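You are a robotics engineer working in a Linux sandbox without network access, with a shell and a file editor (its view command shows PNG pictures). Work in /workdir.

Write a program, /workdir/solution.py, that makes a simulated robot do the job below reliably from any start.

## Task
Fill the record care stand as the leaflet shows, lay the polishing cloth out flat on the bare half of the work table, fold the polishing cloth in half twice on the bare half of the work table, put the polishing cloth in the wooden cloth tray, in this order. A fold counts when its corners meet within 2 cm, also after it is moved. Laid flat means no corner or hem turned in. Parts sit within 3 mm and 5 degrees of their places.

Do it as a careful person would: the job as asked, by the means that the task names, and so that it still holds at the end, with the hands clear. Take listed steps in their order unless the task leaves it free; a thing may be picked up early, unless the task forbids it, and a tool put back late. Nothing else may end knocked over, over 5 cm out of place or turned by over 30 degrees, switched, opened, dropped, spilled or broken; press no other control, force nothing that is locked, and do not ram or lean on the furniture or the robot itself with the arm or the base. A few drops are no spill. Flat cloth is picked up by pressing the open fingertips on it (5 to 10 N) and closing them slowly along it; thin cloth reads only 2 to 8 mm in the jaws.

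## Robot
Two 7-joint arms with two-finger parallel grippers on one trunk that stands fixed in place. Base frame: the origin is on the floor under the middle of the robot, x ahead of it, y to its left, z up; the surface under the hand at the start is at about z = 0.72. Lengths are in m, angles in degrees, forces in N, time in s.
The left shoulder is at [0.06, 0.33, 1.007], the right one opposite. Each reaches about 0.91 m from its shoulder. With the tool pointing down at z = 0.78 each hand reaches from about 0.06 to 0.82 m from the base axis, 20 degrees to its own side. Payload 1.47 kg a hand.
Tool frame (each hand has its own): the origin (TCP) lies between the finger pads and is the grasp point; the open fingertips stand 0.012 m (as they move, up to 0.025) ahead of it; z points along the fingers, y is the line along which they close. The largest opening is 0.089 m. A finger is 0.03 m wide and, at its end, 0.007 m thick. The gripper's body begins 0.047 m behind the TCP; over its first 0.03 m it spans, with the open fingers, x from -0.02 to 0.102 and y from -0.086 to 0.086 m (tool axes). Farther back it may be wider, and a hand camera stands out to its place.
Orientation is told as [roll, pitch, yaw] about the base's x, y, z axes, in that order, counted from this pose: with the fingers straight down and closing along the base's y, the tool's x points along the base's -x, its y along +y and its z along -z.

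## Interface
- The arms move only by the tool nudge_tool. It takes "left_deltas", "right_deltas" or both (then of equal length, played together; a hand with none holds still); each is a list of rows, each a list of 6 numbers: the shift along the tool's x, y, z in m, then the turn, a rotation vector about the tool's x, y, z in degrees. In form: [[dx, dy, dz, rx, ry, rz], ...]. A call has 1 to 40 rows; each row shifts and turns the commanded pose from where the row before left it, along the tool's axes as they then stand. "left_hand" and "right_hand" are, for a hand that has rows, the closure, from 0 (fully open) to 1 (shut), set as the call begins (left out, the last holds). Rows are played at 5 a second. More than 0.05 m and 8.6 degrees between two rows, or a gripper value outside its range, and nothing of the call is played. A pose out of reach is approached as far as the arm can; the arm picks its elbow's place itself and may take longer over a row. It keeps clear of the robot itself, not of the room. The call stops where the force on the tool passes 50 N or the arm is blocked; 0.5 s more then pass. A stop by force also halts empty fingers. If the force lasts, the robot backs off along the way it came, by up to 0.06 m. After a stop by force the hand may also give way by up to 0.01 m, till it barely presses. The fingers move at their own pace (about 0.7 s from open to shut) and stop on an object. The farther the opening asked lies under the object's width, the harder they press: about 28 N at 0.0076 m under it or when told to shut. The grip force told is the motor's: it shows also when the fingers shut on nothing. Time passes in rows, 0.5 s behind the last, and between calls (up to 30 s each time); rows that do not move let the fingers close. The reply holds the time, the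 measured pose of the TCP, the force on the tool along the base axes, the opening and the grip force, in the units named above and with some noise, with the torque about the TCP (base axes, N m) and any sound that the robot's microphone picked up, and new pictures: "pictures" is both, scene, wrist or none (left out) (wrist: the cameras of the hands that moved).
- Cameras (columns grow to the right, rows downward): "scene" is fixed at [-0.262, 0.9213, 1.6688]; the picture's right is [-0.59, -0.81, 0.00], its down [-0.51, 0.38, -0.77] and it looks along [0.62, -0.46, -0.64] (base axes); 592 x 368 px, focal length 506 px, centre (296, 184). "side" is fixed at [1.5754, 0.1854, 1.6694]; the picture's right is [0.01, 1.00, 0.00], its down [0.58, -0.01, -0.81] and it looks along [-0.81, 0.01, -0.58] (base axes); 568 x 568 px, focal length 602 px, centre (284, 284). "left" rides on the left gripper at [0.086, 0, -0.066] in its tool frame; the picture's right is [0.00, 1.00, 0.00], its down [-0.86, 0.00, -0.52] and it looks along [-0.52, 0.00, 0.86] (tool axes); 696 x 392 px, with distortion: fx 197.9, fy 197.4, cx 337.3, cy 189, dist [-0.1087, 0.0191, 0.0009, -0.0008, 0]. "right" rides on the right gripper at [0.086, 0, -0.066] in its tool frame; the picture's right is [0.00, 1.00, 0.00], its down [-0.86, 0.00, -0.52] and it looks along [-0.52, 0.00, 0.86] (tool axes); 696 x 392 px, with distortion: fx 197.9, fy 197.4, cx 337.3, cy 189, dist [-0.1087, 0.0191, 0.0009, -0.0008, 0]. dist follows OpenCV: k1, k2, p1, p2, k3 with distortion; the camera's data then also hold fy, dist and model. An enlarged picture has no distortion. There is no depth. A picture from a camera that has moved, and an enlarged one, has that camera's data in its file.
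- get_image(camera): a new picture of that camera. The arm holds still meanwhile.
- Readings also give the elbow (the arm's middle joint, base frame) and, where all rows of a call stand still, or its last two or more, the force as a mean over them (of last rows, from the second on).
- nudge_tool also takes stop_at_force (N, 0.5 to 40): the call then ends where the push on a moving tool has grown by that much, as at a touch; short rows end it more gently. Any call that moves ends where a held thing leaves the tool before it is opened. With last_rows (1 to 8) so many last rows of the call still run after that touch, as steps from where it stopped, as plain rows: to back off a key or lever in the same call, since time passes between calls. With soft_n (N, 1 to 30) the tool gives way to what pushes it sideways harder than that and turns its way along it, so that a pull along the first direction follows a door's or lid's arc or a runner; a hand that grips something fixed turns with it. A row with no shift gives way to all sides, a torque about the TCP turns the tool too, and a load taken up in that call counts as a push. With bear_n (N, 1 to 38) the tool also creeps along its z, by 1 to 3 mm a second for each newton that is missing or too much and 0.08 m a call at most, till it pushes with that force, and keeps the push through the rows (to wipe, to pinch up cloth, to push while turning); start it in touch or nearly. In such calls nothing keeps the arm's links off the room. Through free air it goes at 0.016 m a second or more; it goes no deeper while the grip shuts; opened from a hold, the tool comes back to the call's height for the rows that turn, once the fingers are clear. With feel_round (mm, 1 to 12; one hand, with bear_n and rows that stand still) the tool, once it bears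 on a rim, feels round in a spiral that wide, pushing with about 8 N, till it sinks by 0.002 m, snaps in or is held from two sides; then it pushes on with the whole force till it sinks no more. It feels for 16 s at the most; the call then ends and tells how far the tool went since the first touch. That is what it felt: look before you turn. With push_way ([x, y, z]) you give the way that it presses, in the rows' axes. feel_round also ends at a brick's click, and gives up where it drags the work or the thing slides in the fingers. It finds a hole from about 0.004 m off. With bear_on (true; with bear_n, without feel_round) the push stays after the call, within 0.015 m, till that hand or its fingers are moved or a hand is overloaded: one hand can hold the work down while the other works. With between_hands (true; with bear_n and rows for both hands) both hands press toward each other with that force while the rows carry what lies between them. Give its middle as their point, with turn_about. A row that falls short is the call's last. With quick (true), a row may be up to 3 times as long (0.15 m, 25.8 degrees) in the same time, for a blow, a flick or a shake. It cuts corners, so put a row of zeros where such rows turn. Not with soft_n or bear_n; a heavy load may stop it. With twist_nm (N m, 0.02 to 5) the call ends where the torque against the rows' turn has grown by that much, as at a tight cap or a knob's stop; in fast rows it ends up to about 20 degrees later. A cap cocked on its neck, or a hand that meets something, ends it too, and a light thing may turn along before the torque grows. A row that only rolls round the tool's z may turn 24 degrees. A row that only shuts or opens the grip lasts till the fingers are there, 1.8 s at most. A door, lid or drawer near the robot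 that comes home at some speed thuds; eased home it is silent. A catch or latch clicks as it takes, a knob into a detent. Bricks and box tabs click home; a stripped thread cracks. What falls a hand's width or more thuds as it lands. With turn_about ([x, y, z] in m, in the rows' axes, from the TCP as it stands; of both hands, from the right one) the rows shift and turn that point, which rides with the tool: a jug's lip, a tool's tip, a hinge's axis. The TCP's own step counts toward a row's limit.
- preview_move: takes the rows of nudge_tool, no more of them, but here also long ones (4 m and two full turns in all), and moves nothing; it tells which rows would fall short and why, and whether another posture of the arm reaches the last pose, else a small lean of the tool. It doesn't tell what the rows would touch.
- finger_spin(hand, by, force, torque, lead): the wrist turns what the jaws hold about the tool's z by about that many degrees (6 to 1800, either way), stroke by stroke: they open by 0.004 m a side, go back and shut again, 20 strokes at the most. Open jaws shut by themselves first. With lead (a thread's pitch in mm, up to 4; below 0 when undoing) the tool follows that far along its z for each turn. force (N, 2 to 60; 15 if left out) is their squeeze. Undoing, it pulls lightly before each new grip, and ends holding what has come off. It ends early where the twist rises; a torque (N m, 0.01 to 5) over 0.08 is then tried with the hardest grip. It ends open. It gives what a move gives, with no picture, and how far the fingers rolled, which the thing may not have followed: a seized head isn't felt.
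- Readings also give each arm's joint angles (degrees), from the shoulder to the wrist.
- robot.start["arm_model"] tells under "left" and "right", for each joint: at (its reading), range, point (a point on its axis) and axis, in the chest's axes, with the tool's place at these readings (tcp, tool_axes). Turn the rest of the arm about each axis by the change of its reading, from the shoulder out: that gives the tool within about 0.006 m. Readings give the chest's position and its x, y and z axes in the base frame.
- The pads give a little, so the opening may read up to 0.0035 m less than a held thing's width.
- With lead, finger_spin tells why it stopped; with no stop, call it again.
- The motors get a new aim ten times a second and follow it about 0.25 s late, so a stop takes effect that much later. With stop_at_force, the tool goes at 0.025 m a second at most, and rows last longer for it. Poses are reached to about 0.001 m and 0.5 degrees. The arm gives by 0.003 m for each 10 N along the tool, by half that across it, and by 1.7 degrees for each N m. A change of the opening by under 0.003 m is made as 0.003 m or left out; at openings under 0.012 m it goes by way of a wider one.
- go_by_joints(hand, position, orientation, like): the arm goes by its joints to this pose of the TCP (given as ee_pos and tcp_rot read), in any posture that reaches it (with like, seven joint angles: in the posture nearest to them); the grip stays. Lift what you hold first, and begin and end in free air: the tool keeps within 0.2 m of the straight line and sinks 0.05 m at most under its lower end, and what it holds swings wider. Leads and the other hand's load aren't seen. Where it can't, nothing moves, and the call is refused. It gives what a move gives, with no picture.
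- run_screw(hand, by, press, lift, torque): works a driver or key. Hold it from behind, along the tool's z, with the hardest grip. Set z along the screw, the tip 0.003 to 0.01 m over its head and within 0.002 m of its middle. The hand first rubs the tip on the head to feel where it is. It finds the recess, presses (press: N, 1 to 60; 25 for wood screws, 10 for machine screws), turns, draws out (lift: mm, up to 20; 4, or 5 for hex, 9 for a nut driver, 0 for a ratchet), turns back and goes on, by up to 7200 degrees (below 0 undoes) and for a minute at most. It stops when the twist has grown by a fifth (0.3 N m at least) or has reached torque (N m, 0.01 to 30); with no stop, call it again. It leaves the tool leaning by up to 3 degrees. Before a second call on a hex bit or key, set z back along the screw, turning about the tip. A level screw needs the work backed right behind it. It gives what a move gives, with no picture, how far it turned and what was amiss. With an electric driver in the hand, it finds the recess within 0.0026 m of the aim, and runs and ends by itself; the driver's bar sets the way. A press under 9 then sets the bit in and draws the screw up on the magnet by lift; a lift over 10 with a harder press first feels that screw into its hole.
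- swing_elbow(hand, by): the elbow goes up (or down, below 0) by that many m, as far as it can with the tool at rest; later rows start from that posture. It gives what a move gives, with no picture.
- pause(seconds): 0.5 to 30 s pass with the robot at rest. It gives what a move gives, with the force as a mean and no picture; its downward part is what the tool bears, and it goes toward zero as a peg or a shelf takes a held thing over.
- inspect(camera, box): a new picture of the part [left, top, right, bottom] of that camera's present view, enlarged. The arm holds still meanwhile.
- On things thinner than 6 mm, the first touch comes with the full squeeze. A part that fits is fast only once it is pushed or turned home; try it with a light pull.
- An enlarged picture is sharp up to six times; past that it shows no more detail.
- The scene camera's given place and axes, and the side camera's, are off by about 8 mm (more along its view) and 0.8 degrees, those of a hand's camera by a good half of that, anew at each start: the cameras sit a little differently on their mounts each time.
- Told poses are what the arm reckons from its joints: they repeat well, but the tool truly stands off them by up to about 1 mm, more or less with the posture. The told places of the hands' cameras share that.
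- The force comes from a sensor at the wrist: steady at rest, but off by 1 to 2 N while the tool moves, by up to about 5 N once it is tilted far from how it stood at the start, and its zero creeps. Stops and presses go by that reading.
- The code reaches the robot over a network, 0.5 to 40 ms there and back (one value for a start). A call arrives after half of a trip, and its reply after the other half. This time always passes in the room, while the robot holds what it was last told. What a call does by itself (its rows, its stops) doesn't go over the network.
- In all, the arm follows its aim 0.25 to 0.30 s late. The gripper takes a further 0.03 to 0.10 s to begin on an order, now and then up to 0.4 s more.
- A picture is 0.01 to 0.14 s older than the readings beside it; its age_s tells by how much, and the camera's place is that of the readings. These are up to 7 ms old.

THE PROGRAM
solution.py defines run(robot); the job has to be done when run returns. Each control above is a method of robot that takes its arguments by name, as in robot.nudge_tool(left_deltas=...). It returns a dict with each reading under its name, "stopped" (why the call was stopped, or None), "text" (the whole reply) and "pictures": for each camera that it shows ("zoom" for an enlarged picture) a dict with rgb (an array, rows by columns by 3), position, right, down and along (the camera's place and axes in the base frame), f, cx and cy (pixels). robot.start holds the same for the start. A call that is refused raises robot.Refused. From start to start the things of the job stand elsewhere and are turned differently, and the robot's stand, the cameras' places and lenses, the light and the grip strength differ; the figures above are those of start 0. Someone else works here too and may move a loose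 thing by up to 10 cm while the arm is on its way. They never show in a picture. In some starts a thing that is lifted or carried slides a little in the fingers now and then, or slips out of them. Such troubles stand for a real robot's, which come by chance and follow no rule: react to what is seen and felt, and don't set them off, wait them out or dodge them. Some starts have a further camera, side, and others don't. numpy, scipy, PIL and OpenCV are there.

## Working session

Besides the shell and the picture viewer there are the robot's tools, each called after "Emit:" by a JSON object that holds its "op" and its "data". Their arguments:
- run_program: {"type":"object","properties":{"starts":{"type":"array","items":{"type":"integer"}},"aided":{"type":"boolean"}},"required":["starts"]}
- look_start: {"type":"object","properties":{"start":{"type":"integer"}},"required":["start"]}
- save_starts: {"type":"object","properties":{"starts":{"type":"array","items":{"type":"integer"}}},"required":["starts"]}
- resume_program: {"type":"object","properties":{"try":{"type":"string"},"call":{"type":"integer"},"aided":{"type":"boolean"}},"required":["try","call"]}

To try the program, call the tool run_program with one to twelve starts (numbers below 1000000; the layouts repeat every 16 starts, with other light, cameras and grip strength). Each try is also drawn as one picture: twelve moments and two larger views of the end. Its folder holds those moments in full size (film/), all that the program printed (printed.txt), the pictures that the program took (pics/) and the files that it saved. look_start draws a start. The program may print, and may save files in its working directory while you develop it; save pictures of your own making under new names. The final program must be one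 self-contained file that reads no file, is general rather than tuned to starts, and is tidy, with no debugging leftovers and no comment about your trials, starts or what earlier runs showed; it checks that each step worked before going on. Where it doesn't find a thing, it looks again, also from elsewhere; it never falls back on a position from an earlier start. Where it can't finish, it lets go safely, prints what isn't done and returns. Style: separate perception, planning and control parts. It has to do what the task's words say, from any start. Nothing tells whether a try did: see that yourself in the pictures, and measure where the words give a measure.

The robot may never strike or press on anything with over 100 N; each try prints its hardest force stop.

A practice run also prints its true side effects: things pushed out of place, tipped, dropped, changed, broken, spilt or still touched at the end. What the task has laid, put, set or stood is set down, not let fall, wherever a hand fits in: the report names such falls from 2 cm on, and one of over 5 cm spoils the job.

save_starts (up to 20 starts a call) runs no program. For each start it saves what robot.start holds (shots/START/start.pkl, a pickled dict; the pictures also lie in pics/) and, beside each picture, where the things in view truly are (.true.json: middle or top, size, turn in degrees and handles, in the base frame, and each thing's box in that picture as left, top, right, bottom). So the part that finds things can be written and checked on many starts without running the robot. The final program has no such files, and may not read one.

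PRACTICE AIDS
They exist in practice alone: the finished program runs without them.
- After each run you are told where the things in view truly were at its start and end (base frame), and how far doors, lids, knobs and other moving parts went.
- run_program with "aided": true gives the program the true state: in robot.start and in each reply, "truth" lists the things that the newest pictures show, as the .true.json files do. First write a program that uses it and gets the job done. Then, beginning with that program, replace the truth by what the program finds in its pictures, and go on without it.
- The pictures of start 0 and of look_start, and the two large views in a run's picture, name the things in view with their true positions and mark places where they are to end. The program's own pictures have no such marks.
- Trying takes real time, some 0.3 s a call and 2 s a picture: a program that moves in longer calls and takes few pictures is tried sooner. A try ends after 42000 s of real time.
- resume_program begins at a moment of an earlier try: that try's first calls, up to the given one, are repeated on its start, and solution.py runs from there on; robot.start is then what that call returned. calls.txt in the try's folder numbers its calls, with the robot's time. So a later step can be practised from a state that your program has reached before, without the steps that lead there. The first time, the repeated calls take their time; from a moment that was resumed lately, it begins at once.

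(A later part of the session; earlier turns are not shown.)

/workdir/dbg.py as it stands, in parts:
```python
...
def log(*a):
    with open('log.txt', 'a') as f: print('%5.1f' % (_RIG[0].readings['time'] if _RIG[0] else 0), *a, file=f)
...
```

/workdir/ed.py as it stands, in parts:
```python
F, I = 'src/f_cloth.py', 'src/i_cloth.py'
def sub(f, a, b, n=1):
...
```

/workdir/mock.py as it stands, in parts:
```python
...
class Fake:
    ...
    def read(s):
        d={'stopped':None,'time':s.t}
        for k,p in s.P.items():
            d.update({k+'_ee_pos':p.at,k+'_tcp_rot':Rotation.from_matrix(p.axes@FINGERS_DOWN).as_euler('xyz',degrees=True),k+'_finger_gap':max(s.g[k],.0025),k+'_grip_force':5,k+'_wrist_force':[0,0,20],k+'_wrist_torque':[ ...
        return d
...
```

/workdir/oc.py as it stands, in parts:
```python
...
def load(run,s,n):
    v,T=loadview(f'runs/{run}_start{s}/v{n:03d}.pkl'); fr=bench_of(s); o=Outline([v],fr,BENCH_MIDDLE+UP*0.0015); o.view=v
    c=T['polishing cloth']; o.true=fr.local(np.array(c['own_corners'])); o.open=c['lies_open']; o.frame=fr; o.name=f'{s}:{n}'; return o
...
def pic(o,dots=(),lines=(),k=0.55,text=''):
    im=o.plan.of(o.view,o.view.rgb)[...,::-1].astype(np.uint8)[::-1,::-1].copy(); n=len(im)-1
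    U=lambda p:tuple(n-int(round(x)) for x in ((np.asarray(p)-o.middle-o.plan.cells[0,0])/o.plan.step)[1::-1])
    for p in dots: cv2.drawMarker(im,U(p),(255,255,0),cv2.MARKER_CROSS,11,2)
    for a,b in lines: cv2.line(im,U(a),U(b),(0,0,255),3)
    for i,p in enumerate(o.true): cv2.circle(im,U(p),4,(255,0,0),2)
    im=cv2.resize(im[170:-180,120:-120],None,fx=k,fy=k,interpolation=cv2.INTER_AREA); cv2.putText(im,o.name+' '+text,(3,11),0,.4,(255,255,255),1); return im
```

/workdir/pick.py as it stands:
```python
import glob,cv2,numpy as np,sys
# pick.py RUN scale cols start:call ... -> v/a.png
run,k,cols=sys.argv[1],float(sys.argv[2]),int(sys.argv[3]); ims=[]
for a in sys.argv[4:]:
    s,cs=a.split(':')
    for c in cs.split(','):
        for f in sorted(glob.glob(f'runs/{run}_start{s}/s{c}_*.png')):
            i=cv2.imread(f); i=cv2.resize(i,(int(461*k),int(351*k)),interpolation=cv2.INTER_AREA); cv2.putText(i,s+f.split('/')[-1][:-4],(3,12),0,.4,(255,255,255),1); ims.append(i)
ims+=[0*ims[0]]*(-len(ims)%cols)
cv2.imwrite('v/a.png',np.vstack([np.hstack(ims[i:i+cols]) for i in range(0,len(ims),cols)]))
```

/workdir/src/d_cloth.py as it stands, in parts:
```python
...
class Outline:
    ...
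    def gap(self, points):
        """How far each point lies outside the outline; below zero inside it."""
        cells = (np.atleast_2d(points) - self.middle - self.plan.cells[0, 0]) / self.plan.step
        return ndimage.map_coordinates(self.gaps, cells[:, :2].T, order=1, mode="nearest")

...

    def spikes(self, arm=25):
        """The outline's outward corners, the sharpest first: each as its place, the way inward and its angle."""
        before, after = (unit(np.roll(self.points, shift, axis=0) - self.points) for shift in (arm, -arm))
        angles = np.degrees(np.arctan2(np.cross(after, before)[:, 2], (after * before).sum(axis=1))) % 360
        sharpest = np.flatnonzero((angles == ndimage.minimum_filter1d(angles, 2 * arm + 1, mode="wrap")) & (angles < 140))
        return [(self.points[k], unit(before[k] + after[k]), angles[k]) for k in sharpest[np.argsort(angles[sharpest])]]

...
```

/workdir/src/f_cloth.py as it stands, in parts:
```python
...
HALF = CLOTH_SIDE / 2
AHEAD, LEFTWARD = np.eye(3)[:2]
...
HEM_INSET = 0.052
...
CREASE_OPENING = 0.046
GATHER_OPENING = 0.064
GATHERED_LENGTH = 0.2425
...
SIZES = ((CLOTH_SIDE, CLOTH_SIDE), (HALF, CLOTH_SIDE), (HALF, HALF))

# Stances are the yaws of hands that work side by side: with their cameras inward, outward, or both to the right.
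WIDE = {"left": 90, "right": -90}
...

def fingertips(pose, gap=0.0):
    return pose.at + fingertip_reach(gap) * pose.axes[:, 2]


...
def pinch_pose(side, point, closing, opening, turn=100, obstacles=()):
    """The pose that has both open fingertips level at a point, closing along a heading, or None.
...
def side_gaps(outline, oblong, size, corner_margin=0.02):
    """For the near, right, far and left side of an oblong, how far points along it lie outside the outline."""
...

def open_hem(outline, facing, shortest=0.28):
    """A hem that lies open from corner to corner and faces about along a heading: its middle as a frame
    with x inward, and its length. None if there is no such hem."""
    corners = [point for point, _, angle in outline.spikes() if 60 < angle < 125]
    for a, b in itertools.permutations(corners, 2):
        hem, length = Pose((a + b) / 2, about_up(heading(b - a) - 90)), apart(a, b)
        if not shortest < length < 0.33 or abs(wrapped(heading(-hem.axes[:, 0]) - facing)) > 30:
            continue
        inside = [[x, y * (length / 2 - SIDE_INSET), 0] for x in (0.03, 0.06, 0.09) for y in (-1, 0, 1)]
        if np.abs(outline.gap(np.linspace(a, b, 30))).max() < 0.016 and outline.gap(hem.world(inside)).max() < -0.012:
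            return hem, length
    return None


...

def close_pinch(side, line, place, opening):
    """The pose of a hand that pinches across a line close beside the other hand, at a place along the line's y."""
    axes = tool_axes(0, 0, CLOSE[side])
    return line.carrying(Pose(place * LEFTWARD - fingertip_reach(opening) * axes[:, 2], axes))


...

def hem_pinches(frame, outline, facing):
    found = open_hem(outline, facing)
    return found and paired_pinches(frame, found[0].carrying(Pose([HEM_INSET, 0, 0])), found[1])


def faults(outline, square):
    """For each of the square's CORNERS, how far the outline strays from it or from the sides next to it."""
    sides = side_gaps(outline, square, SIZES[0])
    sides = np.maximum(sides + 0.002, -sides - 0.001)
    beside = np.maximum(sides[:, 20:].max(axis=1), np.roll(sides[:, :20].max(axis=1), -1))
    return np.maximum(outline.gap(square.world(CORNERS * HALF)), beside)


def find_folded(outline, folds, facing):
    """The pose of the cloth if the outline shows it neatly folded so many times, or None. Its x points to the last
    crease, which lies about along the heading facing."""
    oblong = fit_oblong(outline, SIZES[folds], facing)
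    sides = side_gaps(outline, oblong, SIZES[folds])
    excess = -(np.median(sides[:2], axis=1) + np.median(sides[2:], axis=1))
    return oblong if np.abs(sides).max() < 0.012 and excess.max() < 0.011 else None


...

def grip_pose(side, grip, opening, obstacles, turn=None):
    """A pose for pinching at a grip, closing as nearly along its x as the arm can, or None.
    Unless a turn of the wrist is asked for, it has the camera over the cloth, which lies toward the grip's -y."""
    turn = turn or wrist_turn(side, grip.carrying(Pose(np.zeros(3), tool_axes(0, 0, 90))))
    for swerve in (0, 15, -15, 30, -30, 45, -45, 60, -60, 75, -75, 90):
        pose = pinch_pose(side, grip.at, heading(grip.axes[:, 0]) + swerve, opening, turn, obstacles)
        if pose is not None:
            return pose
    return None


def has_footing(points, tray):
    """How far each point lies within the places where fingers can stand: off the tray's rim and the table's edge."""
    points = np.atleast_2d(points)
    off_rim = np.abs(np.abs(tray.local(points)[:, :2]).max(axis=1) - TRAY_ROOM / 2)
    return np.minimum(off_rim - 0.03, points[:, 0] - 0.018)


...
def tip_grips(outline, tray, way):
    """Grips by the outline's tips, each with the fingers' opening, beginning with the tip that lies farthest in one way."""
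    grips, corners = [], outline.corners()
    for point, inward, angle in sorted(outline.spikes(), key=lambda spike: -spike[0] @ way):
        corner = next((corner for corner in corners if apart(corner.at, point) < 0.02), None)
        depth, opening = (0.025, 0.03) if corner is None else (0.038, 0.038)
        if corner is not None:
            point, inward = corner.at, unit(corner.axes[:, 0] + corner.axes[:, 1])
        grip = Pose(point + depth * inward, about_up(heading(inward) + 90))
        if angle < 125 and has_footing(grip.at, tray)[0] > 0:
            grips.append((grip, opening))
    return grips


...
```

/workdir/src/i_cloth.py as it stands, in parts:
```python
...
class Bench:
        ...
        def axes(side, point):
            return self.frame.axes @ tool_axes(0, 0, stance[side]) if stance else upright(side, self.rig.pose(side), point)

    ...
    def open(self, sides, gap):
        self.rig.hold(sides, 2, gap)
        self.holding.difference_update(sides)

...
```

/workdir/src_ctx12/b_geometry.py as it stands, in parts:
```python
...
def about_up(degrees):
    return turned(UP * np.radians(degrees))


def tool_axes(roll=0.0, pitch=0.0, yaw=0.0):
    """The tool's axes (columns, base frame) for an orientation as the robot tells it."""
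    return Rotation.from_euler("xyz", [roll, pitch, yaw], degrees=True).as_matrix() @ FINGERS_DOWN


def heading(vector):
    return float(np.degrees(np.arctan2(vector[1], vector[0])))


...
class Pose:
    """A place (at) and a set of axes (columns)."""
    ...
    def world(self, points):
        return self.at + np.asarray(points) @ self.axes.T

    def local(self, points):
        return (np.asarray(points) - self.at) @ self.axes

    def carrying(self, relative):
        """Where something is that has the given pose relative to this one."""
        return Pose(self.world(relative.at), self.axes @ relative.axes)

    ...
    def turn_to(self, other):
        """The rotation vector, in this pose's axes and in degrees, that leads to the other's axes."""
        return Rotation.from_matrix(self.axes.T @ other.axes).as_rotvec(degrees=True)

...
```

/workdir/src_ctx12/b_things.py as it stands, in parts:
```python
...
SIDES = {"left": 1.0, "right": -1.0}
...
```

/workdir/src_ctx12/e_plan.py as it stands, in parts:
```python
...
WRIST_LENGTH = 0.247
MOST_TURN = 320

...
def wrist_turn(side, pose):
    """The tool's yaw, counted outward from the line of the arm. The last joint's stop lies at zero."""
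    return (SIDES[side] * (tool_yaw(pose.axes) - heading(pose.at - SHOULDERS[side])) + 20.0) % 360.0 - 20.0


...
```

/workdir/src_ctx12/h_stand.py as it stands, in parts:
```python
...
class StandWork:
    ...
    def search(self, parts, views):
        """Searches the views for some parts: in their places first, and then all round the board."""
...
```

```bash
cd /workdir && for d in runs/076_start8 runs/078_start8 runs/084_start29 runs/085_start32 runs/085_start27; do echo == $d; grep -E "TRUE|GAPS" $d/log.txt | sed -E 's/ +/ /g' | cut -c1-150 | grep -E "open 0.[234]|GAPS (ridge|tent|pinched)" | tail -9; done; cat oc.py t.py; cp -r src src_ctx13
```

```text
== runs/076_start8
254.3 TRUE [[28, 36, 6], [332, 55, 2], [333, 56, 1], [27, 37, 1]] open 0.48 top 16 sides [ 5.2 304.6 1.7 306.5]
255.6 TRUE [[28, 36, 6], [330, 54, 2], [331, 54, 1], [28, 37, 1]] open 0.48 top 17 sides [ 5.1 302.5 1.4 303.4]
257.4 TRUE [[31, 34, 6], [330, 54, 2], [331, 54, 1], [30, 35, 2]] open 0.47 top 35 sides [ 4.2 299.6 1.4 301.5]
263.7 TRUE [[32, 35, 6], [330, 53, 2], [331, 54, 1], [31, 35, 2]] open 0.47 top 35 sides [ 4.1 298.5 1.7 300.5]
266.3 TRUE [[43, 42, 6], [321, 59, 2], [322, 59, 1], [42, 43, 2]] open 0.45 top 35 sides [ 4.2 278.5 1.4 280.4]
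274.6 TRUE [[59, 55, 6], [303, 70, 2], [305, 71, 1], [58, 56, 2]] open 0.42 top 35 sides [ 4.2 244.4 2.4 247.4]
282.8 TRUE [[28, 64, 7], [26, 61, 1], [27, 66, 1], [27, 64, 4]] open 0.22 top 36 sides [3.2 7. 5.1 3.6]
286.1 TRUE [[27, 63, 7], [26, 61, 1], [26, 66, 1], [27, 64, 4]] open 0.26 top 10 sides [3.2 6.4 5. 3.7]
286.1 TRUE [[27, 63, 7], [26, 61, 1], [26, 66, 1], [27, 64, 4]] open 0.26 top 10 sides [3.2 6.4 5. 3.7]
== runs/078_start8
278.0 GAPS pinched [4.8, 2.8]
278.0 TRUE [[59, 60, 5], [300, 69, 2], [303, 70, 1], [58, 60, 1]] open 0.41 top 33 sides [ 4. 241. 3. 245.] MEET 245
307.0 TRUE [[27, 63, 8], [26, 60, 1], [25, 63, 2], [26, 63, 4]] open 0.25 top 13 sides [4. 8. 3. 2.] MEET 8
326.6 TRUE [[233, -29, 8], [230, -27, 1], [233, -26, 2], [233, -27, 4]] open 0.27 top 12 sides [4. 8. 3. 2.] MEET 8
340.6 TRUE [[232, -45, 7], [230, -39, 1], [233, -39, 2], [233, -40, 5]] open 0.24 top 20 sides [5. 9. 3. 3.] MEET 9
343.6 TRUE [[221, -138, 8], [218, -124, 1], [221, -123, 2], [220, -125, 10]] open 0.23 top 72 sides [13. 16. 3. 8.] MEET 16
347.0 TRUE [[228, -266, 10], [220, -248, 6], [222, -247, 7], [221, -249, 14]] open 0.26 top 28 sides [19. 20. 2. 7.] MEET 20
356.2 TRUE [[228, -265, 9], [220, -248, 6], [222, -247, 7], [221, -248, 14]] open 0.27 top 26 sides [19. 19. 2. 7.] MEET 19
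356.2 TRUE [[228, -265, 9], [220, -248, 6], [222, -247, 7], [221, -248, 14]] open 0.27 top 26 sides [19. 19. 2. 7.] MEET 19
== runs/084_start29
251.7 TRUE [[15, 10, 7], [321, 21, 17], [327, 30, 1], [19, 7, 6]] open 0.48 top 17 sides [ 5. 306. 19. 309.] MEET 313
253.5 TRUE [[15, 11, 7], [319, 17, 17], [326, 27, 1], [18, 8, 6]] open 0.48 top 21 sides [ 4. 304. 20. 309.] MEET 311
255.4 TRUE [[19, 8, 7], [317, 16, 17], [324, 26, 1], [22, 6, 6]] open 0.47 top 45 sides [ 4. 298. 20. 303.] MEET 306
257.4 TRUE [[19, 8, 7], [317, 16, 17], [324, 26, 1], [22, 6, 6]] open 0.47 top 44 sides [ 4. 298. 20. 303.] MEET 306
267.1 GAPS pinched [4.1, 3.2]
267.1 TRUE [[49, 29, 7], [291, 30, 17], [297, 40, 1], [50, 25, 6]] open 0.4 top 45 sides [ 4. 242. 20. 247.] MEET 248
296.3 TRUE [[22, 41, 9], [23, 33, 1], [22, 40, 2], [24, 36, 8]] open 0.26 top 11 sides [ 5. 11. 7. 7.] MEET 11
== runs/085_start32
331.8 GAPS tent [63.6, 2.7]
331.8 TRUE [[21, 9, 11], [321, 25, 2], [321, 20, 2], [24, 8, 9]] open 0.46 top 41 sides [ 4. 301. 5. 297.] MEET 301
342.7 GAPS pinched [3.9, 2.7]
342.7 TRUE [[52, 32, 10], [295, 38, 2], [298, 33, 2], [55, 30, 8]] open 0.41 top 41 sides [ 4. 243. 6. 243.] MEET 246
365.1 TRUE [[24, 36, 12], [26, 29, 1], [27, 28, 2], [26, 33, 10]] open 0.26 top 13 sides [ 4. 13. 2. 9.] MEET 13
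384.0 TRUE [[265, -64, 11], [258, -64, 1], [256, -65, 2], [261, -65, 8]] open 0.26 top 13 sides [ 5. 12. 2. 8.] MEET 13
399.5 TRUE [[262, -70, 12], [255, -70, 1], [254, -71, 2], [259, -71, 8]] open 0.25 top 22 sides [ 5. 13. 2. 8.] MEET 13
413.6 TRUE [[233, -288, 18], [227, -290, 6], [225, -291, 7], [229, -290, 15]] open 0.26 top 19 sides [ 5. 14. 2. 9.] MEET 14
417.9 TRUE [[233, -288, 18], [227, -290, 6], [225, -291, 7], [229, -290, 15]] open 0.26 top 19 sides [ 5. 14. 2. 9.] MEET 14
== runs/085_start27
457.3 GAPS ridge [46.1, 3.5]
459.3 GAPS tent [64.0, 3.5]
459.3 TRUE [[324, 25, 1], [320, 27, 1], [20, 11, 6], [25, 13, 7]] open 0.47 top 39 sides [299. 4. 300. 5.] MEET 304
471.6 GAPS pinched [3.2, 3.5]
471.6 TRUE [[295, 44, 1], [308, 33, 1], [39, 22, 6], [54, 32, 4]] open 0.43 top 39 sides [241. 17. 269. 18.] MEET 269
494.2 TRUE [[23, 40, 1], [7, 28, 1], [5, 31, 7], [23, 39, 3]] open 0.27 top 27 sides [ 2. 20. 7. 20.] MEET 21
517.6 TRUE [[23, 40, 1], [7, 28, 1], [5, 31, 7], [23, 39, 3]] open 0.27 top 27 sides [ 2. 20. 7. 20.] MEET 21
552.4 TRUE [[23, 40, 1], [7, 28, 1], [5, 31, 7], [23, 39, 3]] open 0.27 top 27 sides [ 2. 20. 7. 20.] MEET 21
556.4 TRUE [[23, 40, 1], [7, 28, 1], [5, 31, 7], [23, 39, 3]] open 0.27 top 27 sides [ 2. 20. 7. 20.] MEET 21
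# offline outlines: states(run) -> list of (start, call, kind, Outline, true corners, open)
from lib import *
def bench_of(s):
    d=pickle.load(open('cache/bench%d.pkl'%s,'rb')); return Pose(d[2],d[3])
def load(run,s,n):
    v,T=loadview(f'runs/{run}_start{s}/v{n:03d}.pkl'); fr=bench_of(s); o=Outline([v],fr,BENCH_MIDDLE+UP*0.0015); o.view=v
    c=T['polishing cloth']; o.true=fr.local(np.array(c['own_corners'])); o.open=c['lies_open']; o.frame=fr; o.name=f'{s}:{n}'; return o
def listing(run,kind):
    import re
    return [(int(re.search(r'start(\d+)',f).group(1)),int(re.search(r'/s(\d+)_',f).group(1))) for f in sorted(glob.glob(f'runs/{run}_start*/s*_{kind}.png'))]
def pic(o,dots=(),lines=(),k=0.55,text=''):
    im=o.plan.of(o.view,o.view.rgb)[...,::-1].astype(np.uint8)[::-1,::-1].copy(); n=len(im)-1
    U=lambda p:tuple(n-int(round(x)) for x in ((np.asarray(p)-o.middle-o.plan.cells[0,0])/o.plan.step)[1::-1])
    for p in dots: cv2.drawMarker(im,U(p),(255,255,0),cv2.MARKER_CROSS,11,2)
    for a,b in lines: cv2.line(im,U(a),U(b),(0,0,255),3)
    for i,p in enumerate(o.true): cv2.circle(im,U(p),4,(255,0,0),2)
    im=cv2.resize(im[170:-180,120:-120],None,fx=k,fy=k,interpolation=cv2.INTER_AREA); cv2.putText(im,o.name+' '+text,(3,11),0,.4,(255,255,255),1); return im
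from oc import *
import re
ims=[]
for run in ('083','085'):
  for d in sorted(glob.glob(f'runs/{run}_start*')):
    s=int(d.split('start')[1]); last='';n=0;k=0; L=open(d+'/log.txt').read().split('\n')
    for i,l in enumerate(L):
        m=re.search(r' #(\d+)',l)
        if m: n=int(m[1])
        m=re.search(r' > (\w+)',l)
        if m: last=m[1]
        m=re.search(r" r \[([^\]]*)\] \[([^\]]*)\]",l)
        if m: rp=Pose(np.array(m[1].split(),float)/1000,tool_axes(*map(float,m[2].split())))
        if 'NOTE' in l and last=='spread_by':
            o=load(run,s,n); held=o.frame.local(fingertips(rp)); h=open_hem(o,180,.295)
            if h: continue
            g=shoulder_grip(o,held,range(10,70))
            ims.append(pic(o,[at_height(held,0)],[g.world([[-.023,0,0],[.023,0,0]])] if g else [],0.45)[:,10:-10])
print(len(ims)); ims=ims[:64]; c=8; ims+=[0*ims[0]]*(-len(ims)%c)
cv2.imwrite('v/a.png',np.vstack([np.hstack(ims[i:i+c]) for i in range(0,len(ims),c)]))
```

```bash
cd /workdir && python pick.py 083 0.8 4 25:089,099 32:088,097 13:210,220 29:088 30:090 && cp v/a.png v/b.png && python pick.py 086 0.8 4 7:039,063,099,120 && python - <<'E'
import cv2,numpy as np
cv2.imwrite('/workdir/v/a.png',np.vstack([cv2.imread('/workdir/v/b.png'),cv2.imread('/workdir/v/a.png')]))
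E
grep -h "SEEN f0 area [01].[089]" runs/083*/log.txt runs/086*/log.txt runs/085*/log.txt | grep -v "area 0.0" | cut -c1-220
```

```text
394.2   SEEN f0 area 1.00 [145.7  -6.1] 0.8 sides [-3. -2. -5. -2.] [2. 2. 1. 7.] corners [ 4.  2. 13.  4.] faults [ 3.6  3.7 13.3  4.3] hems [1, 0]
410.3   SEEN f0 area 0.99 [162.   -2.2] 1.2 sides [-3. -2. -4. -2.] [6. 4. 3. 5.] corners [ 9.  1. 13. 10.] faults [ 8.8  5.1 13.5  9.9] hems [1, 0]
164.5   SEEN f0 area 0.99 [155.5   0.9] 3.1 sides [-3. -3. -4. -3.] [ 2.  2.  9. 10.] corners [ 2.  9. 11.  2.] faults [ 4.4 11.  11.6  5.2] hems [1, 1]
180.8   SEEN f0 area 0.98 [169.3  -3.8] 2.0 sides [-3. -3. -2. -2.] [ 4.  5. 11.  4.] corners [ 6. 12.  4.  6.] faults [ 7.2 13.1  6.5  5.7] hems [1, 1]
218.0   SEEN f0 area 1.01 [179.8  -0.3] 1.0 sides [-3. -4. -3. -3.] [ 1. -0.  1.  1.] corners [ 2.  7. -1.  3.] faults [3.4 7.2 3.2 2.9] hems [1, 1]
168.5   SEEN f0 area 1.00 [153.5   2.9] 4.2 sides [-3. -3. -4. -3.] [3. 5. 2. 8.] corners [2. 3. 8. 8.] faults [4.4 6.7 9.6 7.5] hems [1, 1]
109.7   SEEN f0 area 0.86 [149.1   1.7] -0.1 sides [42. -2. -3. -2.] [46. 25.  3. 27.] corners [45. -0.  2. 47.] faults [46.8  4.6  2.3 48.3] hems [1, 1]
170.6   SEEN f0 area 1.01 [158.4   6. ] 3.3 sides [-4. -3. -4. -3.] [0. 1. 1. 3.] corners [0. 3. 3. 3.] faults [3.1 3.5 5.  3.1] hems [1, 1]
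110.5   SEEN f0 area 0.82 [226.7 -27.5] 5.8 sides [-3. -3. 48. -3.] [ 1. 44. 66. 27.] corners [ 1. 65. 47.  3.] faults [ 3.9 68.1 61.1  4.8] hems [1, 1]
170.1   SEEN f0 area 1.00 [163.6  -1. ] 0.2 sides [-3. -3. -3. -3.] [3. 3. 3. 2.] corners [2. 8. 5. 5.] faults [2.1 7.6 5.3 5.4] hems [1, 1]
166.5   SEEN f0 area 0.99 [153.3   9.5] 3.8 sides [-3. -3. -4. -3.] [2. 5. 5. 9.] corners [ 1.  5. 11.  5.] faults [ 3.6  7.5 11.   5.3] hems [1, 1]
181.7   SEEN f0 area 0.97 [167.4   3.4] 1.8 sides [ 1.  0. -0. -1.] [ 3. 10.  8.  7.] corners [ 3. 12.  8. 11.] faults [ 5.1 12.4  8.3 11.1] hems [1, 1]
219.1   SEEN f0 area 1.01 [176.6   3.9] -0.0 sides [-3. -3. -4. -2.] [ 1. -1. -0.  3.] corners [ 1. -1.  4.  6.] faults [2.5 2.5 4.5 6.4] hems [1, 1]
309.4   SEEN f0 area 0.85 [201.1  -3.6] 0.1 sides [-3. -2. 21. -2.] [12. 48. 64. 27.] corners [ 2. 68. 41. 15.] faults [ 4.7 68.2 41.2 15.3] hems [1, 0]
112.0   SEEN f0 area 0.81 [216.8   0.5] 0.8 sides [-3. -2. 53. -4.] [ 4. 41. 65. 33.] corners [-0. 61. 53.  6.] faults [ 3.4 66.9 64.2  6.2] hems [1, 1]
165.6   SEEN f0 area 0.98 [181.3   0.2] 0.2 sides [-2. -3. -4. -3.] [ 3. 18. 29.  2.] corners [ 2. 37.  1.  6.] faults [ 3.3 36.6  3.8  5.5] hems [1, 0]
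197.7   SEEN f0 area 0.85 [147.    0.7] 0.4 sides [44. -4. -4. -2.] [53. 43.  2. 26.] corners [59.  2.  3. 46.] faults [59.   5.7  4.1 49. ] hems [0, 1]
116.4   SEEN f0 area 0.84 [217.2 -11.5] 1.2 sides [-3. -3. 45. -7.] [ 2. 42. 62. 24.] corners [-1. 62. 44.  4.] faults [ 2.8 63.9 55.2  4.2] hems [1, 1]
169.8   SEEN f0 area 1.00 [181.5   0.6] 0.3 sides [-3. -2. -4. -3.] [2. 7. 3. 2.] corners [2. 7. 2. 4.] faults [2.8 8.6 2.9 4.1] hems [1, 1]
168.8   SEEN f0 area 0.99 [172.4   5. ] 3.3 sides [-3. -3. -3. -2.] [ 2.  2.  3. 12.] corners [ 2.  6. 13.  5.] faults [ 4.1  5.8 13.9  4.7] hems [1, 1]
204.1   SEEN f0 area 1.02 [172.2   4.9] -0.8 sides [-4. -4. -5. -4.] [-0. -0.  0. -0.] corners [-0.  3. -3.  4.] faults [2.7 3.3 3.7 4.4] hems [1, 1]
434.2   SEEN f0 area 0.98 [163.2 -11.8] -0.3 sides [-4. -2. -4. -0.] [6. 4. 3. 8.] corners [ 7.  6. 12.  2.] faults [ 7.8  6.2 11.7  4.2] hems [1, 1]
468.0   SEEN f0 area 1.01 [180.4   5. ] 0.2 sides [-3. -4. -4. -2.] [3. 3. 1. 1.] corners [5. 0. 3. 1.] faults [5.1 3.  2.7 3.4] hems [1, 1]
228.5   SEEN f0 area 1.00 [173.4  -7.7] -2.9 sides [-3. -3. -5. -3.] [4. 6. 6. 4.] corners [ 1. 11.  8.  3.] faults [ 4.8 11.4  7.8  5.9] hems [1, 0]
262.6   SEEN f0 area 1.02 [174.5   1.5] -2.2 sides [-4. -3. -3. -4.] [ 1. -1.  7.  1.] corners [-1.  7. -1. -1.] faults [3.3 8.6 3.1 3.3] hems [1, 1]
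115.9   SEEN f0 area 0.84 [216.  -37.5] 10.3 sides [-3. -2. 28. -8.] [ 2. 57. 73.  5.] corners [ 7. 77. 25.  4.] faults [ 7.2 77.4 51.9  3.7] hems [1, 0]
172.0   SEEN f0 area 1.00 [164.6   0.7] 0.4 sides [-3. -2. -7. -2.] [4. 2. 3. 2.] corners [ 3. 14. -4.  6.] faults [ 3.7 14.1  5.6  5.9] hems [1, 0]
205.7   SEEN f0 area 1.01 [170.6  -4.4] -0.3 sides [-2. -2. -7. -3.] [2. 1. 3. 1.] corners [ 3.  6. -5.  5.] faults [4.1 6.2 6.1 4.9] hems [1, 1]
377.6   SEEN f0 area 1.00 [163.9  -2.2] -1.3 sides [-4. -3. -6. -2.] [6. 2. 6. 5.] corners [4. 4. 8. 3.] faults [8.1 4.7 8.4 3.4] hems [1, 1]
252.8   SEEN f0 area 1.00 [174.2  -7.8] -2.9 sides [-2. -4. -4. -2.] [2. 2. 7. 5.] corners [ 2. 10.  9.  3.] faults [4.1 9.6 9.4 3. ] hems [1, 1]
```

View /workdir/v/a.png

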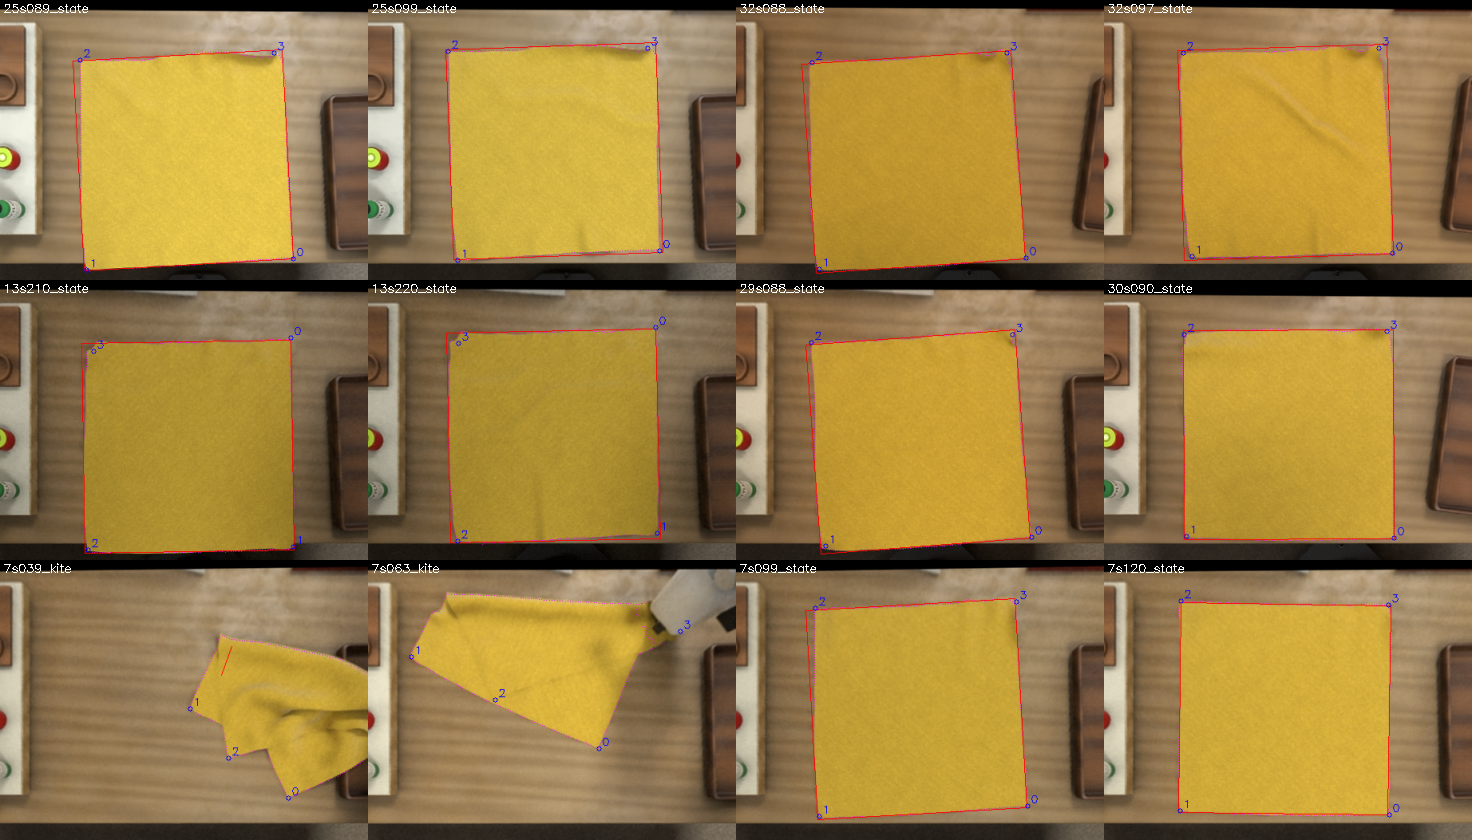

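```bash
cd /workdir && cat ed.py && cat > p1.py <<'E'
from ed import *
import re
def cut(path, start, end, new):
    s=open(path).read(); i=s.index(start); j=s.index(end,i) if end else len(s); open(path,'w').write(s[:i]+new+s[j:])
F='src/f_cloth.py'; I='src/i_cloth.py'
def rep(path,a,b):
    s=open(path).read(); assert s.count(a)==1,(s.count(a),a); open(path,'w').write(s.replace(a,b))
rep('src/e_plan.py','MOST_TURN = 320','MOST_TURN = 336')
rep(F,'GATHER_OPENING = 0.064','GATHER_OPENING = 0.06')
cut(F,'# Stances are','\n\ndef fingertips','''# Stances are the yaws of hands that work side by side: with their cameras inward, both to the right, or outward.
WIDE = {"left": 90, "right": -90}
NARROW = {"left": 90, "right": 90}
CLOSE = {"left": -90, "right": 90}
LEAST_SPANS = ((WIDE, 0.257), (NARROW, 0.207))
''')
cut(F,'def open_hem','def close_pinch','''def open_side(outline, facing):
    """A straight side that faces about along a heading and is long enough for both hands: a frame on it with x inward,
    and the room that there is along it for two pinches. None if there is no such side."""
    side, length = outline.straight_side(facing)
    places = np.arange(0.019 - length / 2, length / 2 - 0.019, 0.001)
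    pads = [side.world([[HEM_INSET + x, place, 0] for x in (-0.027, 0.027)]) for place in places]
    places = places[[outline.gap(pair).max() < -0.01 for pair in pads]]
    if length > 0.34 or len(places) < 1000 * LEAST_SPANS[-1][1]:
        return None
    return side.carrying(Pose(LEFTWARD * (places[0] + places[-1]) / 2)), np.ptp(places)


def open_sides(outline):
    """The frames of all open sides, beginning with the one that takes least turning to bring near."""
    return [found[0] for found in (open_side(outline, facing) for facing in (180, 90, -90, 0)) if found]


def paired_pinches(frame, line, span, stance):
    """Poses for both hands that pinch across a line so far apart, or None. line is its middle, with y along it."""
    poses, line = {}, frame.carrying(line)
    for side, sign in SIDES.items():
        wish = line.carrying(Pose(sign * span / 2 * LEFTWARD, tool_axes(0, 0, stance[side])))
        poses[side] = pinch_pose(side, wish.at, heading(line.axes[:, 0]), CREASE_OPENING, wrist_turn(side, wish))
        if not poses[side] or np.linalg.norm(wish.turn_to(poses[side])) > 45 or frame.local(wish.at)[0] < 0.042:
            return None
    return poses


def hem_pinches(frame, outline):
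    """Poses for both hands that pinch the near side by its ends, and their stance; or None."""
    found = open_side(outline, 180)
    if not found or abs(heading(found[0].axes[:, 0])) > 32:
        return None
    side, room = found
    stance, least = next((choice for choice in LEAST_SPANS if choice[1] <= room), LEAST_SPANS[-1])
    poses = paired_pinches(frame, side.carrying(Pose(AHEAD * HEM_INSET)), max(room - 0.018, least), stance)
    return poses and (poses, stance)


''')
cut(F,'def hem_pinches(frame, outline, facing)','def faults','')
rep(F,'def find_folded','''def faulty_sides(outline, square):
    """Frames, with x inward, on the square's sides where a hem or a corner may be turned in, the likeliest first."""
    wrong = faults(outline, square)
    gaps = np.median(side_gaps(outline, square, SIZES[0]), axis=1)
    doubts = np.maximum(wrong, np.roll(wrong, 1)) / 2 + np.maximum(gaps + np.roll(gaps, 2), 0) + [0.008, 0, -0.002, 0]
    sides = [square.carrying(Pose(np.zeros(3), about_up(90 * k))).carrying(Pose(-HALF * AHEAD)) for k in range(4)]
    return [sides[k] for k in np.argsort(-doubts) if doubts[k] > 0.0045]


def find_folded''')
cut(F,'def grip_pose','def has_footing','''def grip_pose(side, grip, opening, obstacles):
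    """A pose for pinching at a grip, closing as nearly along its x as the arm can, or None."""
    for swerve in (0, 15, -15, 30, -30, 45, -45, 60, -60, 75, -75, 90):
        pose = pinch_pose(side, grip.at, heading(grip.axes[:, 0]) + swerve, opening, obstacles=obstacles)
        if pose is not None:
            return pose
    return None


''')
rep(F,'''        grip = Pose(point + depth * inward, about_up(heading(inward) + 90))
        if angle < 125 and has_footing(grip.at, tray)[0] > 0:
            grips.append((grip, opening))
''','''        for more in (0.0, 0.012):
            grip = Pose(point + (depth + more) * inward, about_up(heading(inward) + 90))
            if angle < 125 and has_footing(grip.at, tray)[0] > 0:
                grips.append((grip, opening + more))
''')
rep('src/d_cloth.py','    def spikes(self','''    def straight_side(self, facing):
        """The longest straight stretch that faces about along a heading: its middle as a frame with x inward, and its length."""
        best, side = self.points[:0], Pose(self.centre, about_up(facing + 180))
        for yaw in facing + 180 + np.arange(-44, 45, 2):
            points = self.points[self.normals @ about_up(yaw)[:, 0] < -0.87]
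            depths = points @ about_up(yaw)[:, 0]
            for depth in depths[::8]:
                if (np.abs(depths - depth) < 0.008).sum() > len(best):
                    best, side = points[np.abs(depths - depth) < 0.008], Pose(self.centre, about_up(yaw))
        if len(best) < 20:
            return side, 0.0
        deep, along, _ = side.local(best).T
        slope, offset = np.polyfit(along, deep, 1)
        middle = (along.min() + along.max()) / 2
        return side.carrying(Pose([offset + slope * middle, middle, 0], about_up(-np.degrees(np.arctan(slope))))), np.ptp(along) + 0.006

    def spikes(self''')
E
python p1.py && cat > t3.py <<'E'
from oc import *
import re,time
ims=[]; runs=sys.argv[1].split(','); lo,hi=map(int,sys.argv[2:4]); L_=[]
for run in runs:
  for d in sorted(glob.glob(f'runs/{run}_start*')):
    s=int(d.split('start')[1]); last='';n=0
    for l in open(d+'/log.txt').read().split('\n'):
        m=re.search(r' #(\d+)',l)
        if m: n=int(m[1])
        m=re.search(r' > (\w+)',l)
        if m: last=m[1]
        if 'NOTE' in l and last=='spread_by': L_.append((run,s,n))
print(len(L_))
for k in L_[lo:hi]:
    o=load(*k); lines=[]; t=''; t0=time.process_time()
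    for f in (180,90,-90,0):
        r=open_side(o,f)
        if r: lines+=[r[0].world([[HEM_INSET-.023,y*r[1]/2,0],[HEM_INSET+.023,y*r[1]/2,0]]) for y in (-1,1)]+[r[0].world([[0,-.03,0],[0,.03,0]])]; t+=' %s%d'%('NLRF'[(180,90,-90,0).index(f)],r[1]*1000)
    ims.append(pic(o,[],lines,0.45,t)[:,10:-10])
print('%.2f s'%(time.process_time()-t0)); c=8; ims+=[0*ims[0]]*(-len(ims)%c)
cv2.imwrite('v/a.png',np.vstack([np.hstack(ims[i:i+c]) for i in range(0,len(ims),c)]))
E
cat lib.py | head -20; python build.py && python t3.py 083,086 0 64
```

```text
F, I = 'src/f_cloth.py', 'src/i_cloth.py'
def sub(f, a, b, n=1):
    t = open(f).read(); assert t.count(a) >= 1, (f, a[:60]); assert n == 0 or t.count(a) == n, (f, a[:60], t.count(a)); open(f, 'w').write(t.replace(a, b))
def between_marks(f, start, end, new):
    t = open(f).read(); i = t.index(start); j = t.index(end, i) if end else len(t); open(f, 'w').write(t[:i] + new + t[j:])
import glob,pickle,json,time,sys,os
for _f in sorted(glob.glob('/workdir/src/*.py')): exec(compile(open(_f).read(),_f,'exec'))
np.set_printoptions(precision=2,suppress=True,linewidth=170)
def draw(view,bs,k=1.0):
    im=cv2.resize(view.rgb[...,::-1].astype(np.uint8),None,fx=k,fy=k,interpolation=cv2.INTER_CUBIC)
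    for b in bs:
        m=EdgeMatches(view,b,[o for o in bs if o is not b],0.001)
        for u,w in zip(view.project(b.world(m.points)),m.weights): cv2.circle(im,tuple(int(x) for x in np.round((u+.5)*k-.5)),1 if k>1 else 0,(0,255,0) if w>.3 else (255,0,255),-1)
    return im
def undist(p):
    if 'dist' not in p: return p
    K=np.array([[p['f'],0,p['cx']-.5],[0,p['fy'],p['cy']-.5],[0,0,1]]); K2=K.copy(); K2[0,0]=K2[1,1]=p['f']*.88
    q=dict(p); q['rgb']=cv2.undistort(p['rgb'],K,np.array(p['dist']),None,K2); q['f']=K2[0,0]; return q
def loadview(f):
    z,name,mount,gains,hands,T=pickle.load(open(f,'rb')); c=Camera(); c.mount=mount; c.gains=gains
    scr=[Body(hand_shape(g,s!=name),a,R) for s,(a,R,g) in hands.items()]
    v=View(z,c,scr); v.hands=hands; return v,T
def truebody(shape,t): return Body(shape,[*t['centre'][:2],t['foot_top_z'][0]],about_up(t['yaw']+90))
def sheet(ims,cols,out='v/a.png'):
    h=max(i.shape[0] for i in ims);w=max(i.shape[1] for i in ims); M=np.zeros((h*((len(ims)+cols-1)//cols),w*cols,3),np.uint8)
2243 lines
63
0.05 s
```

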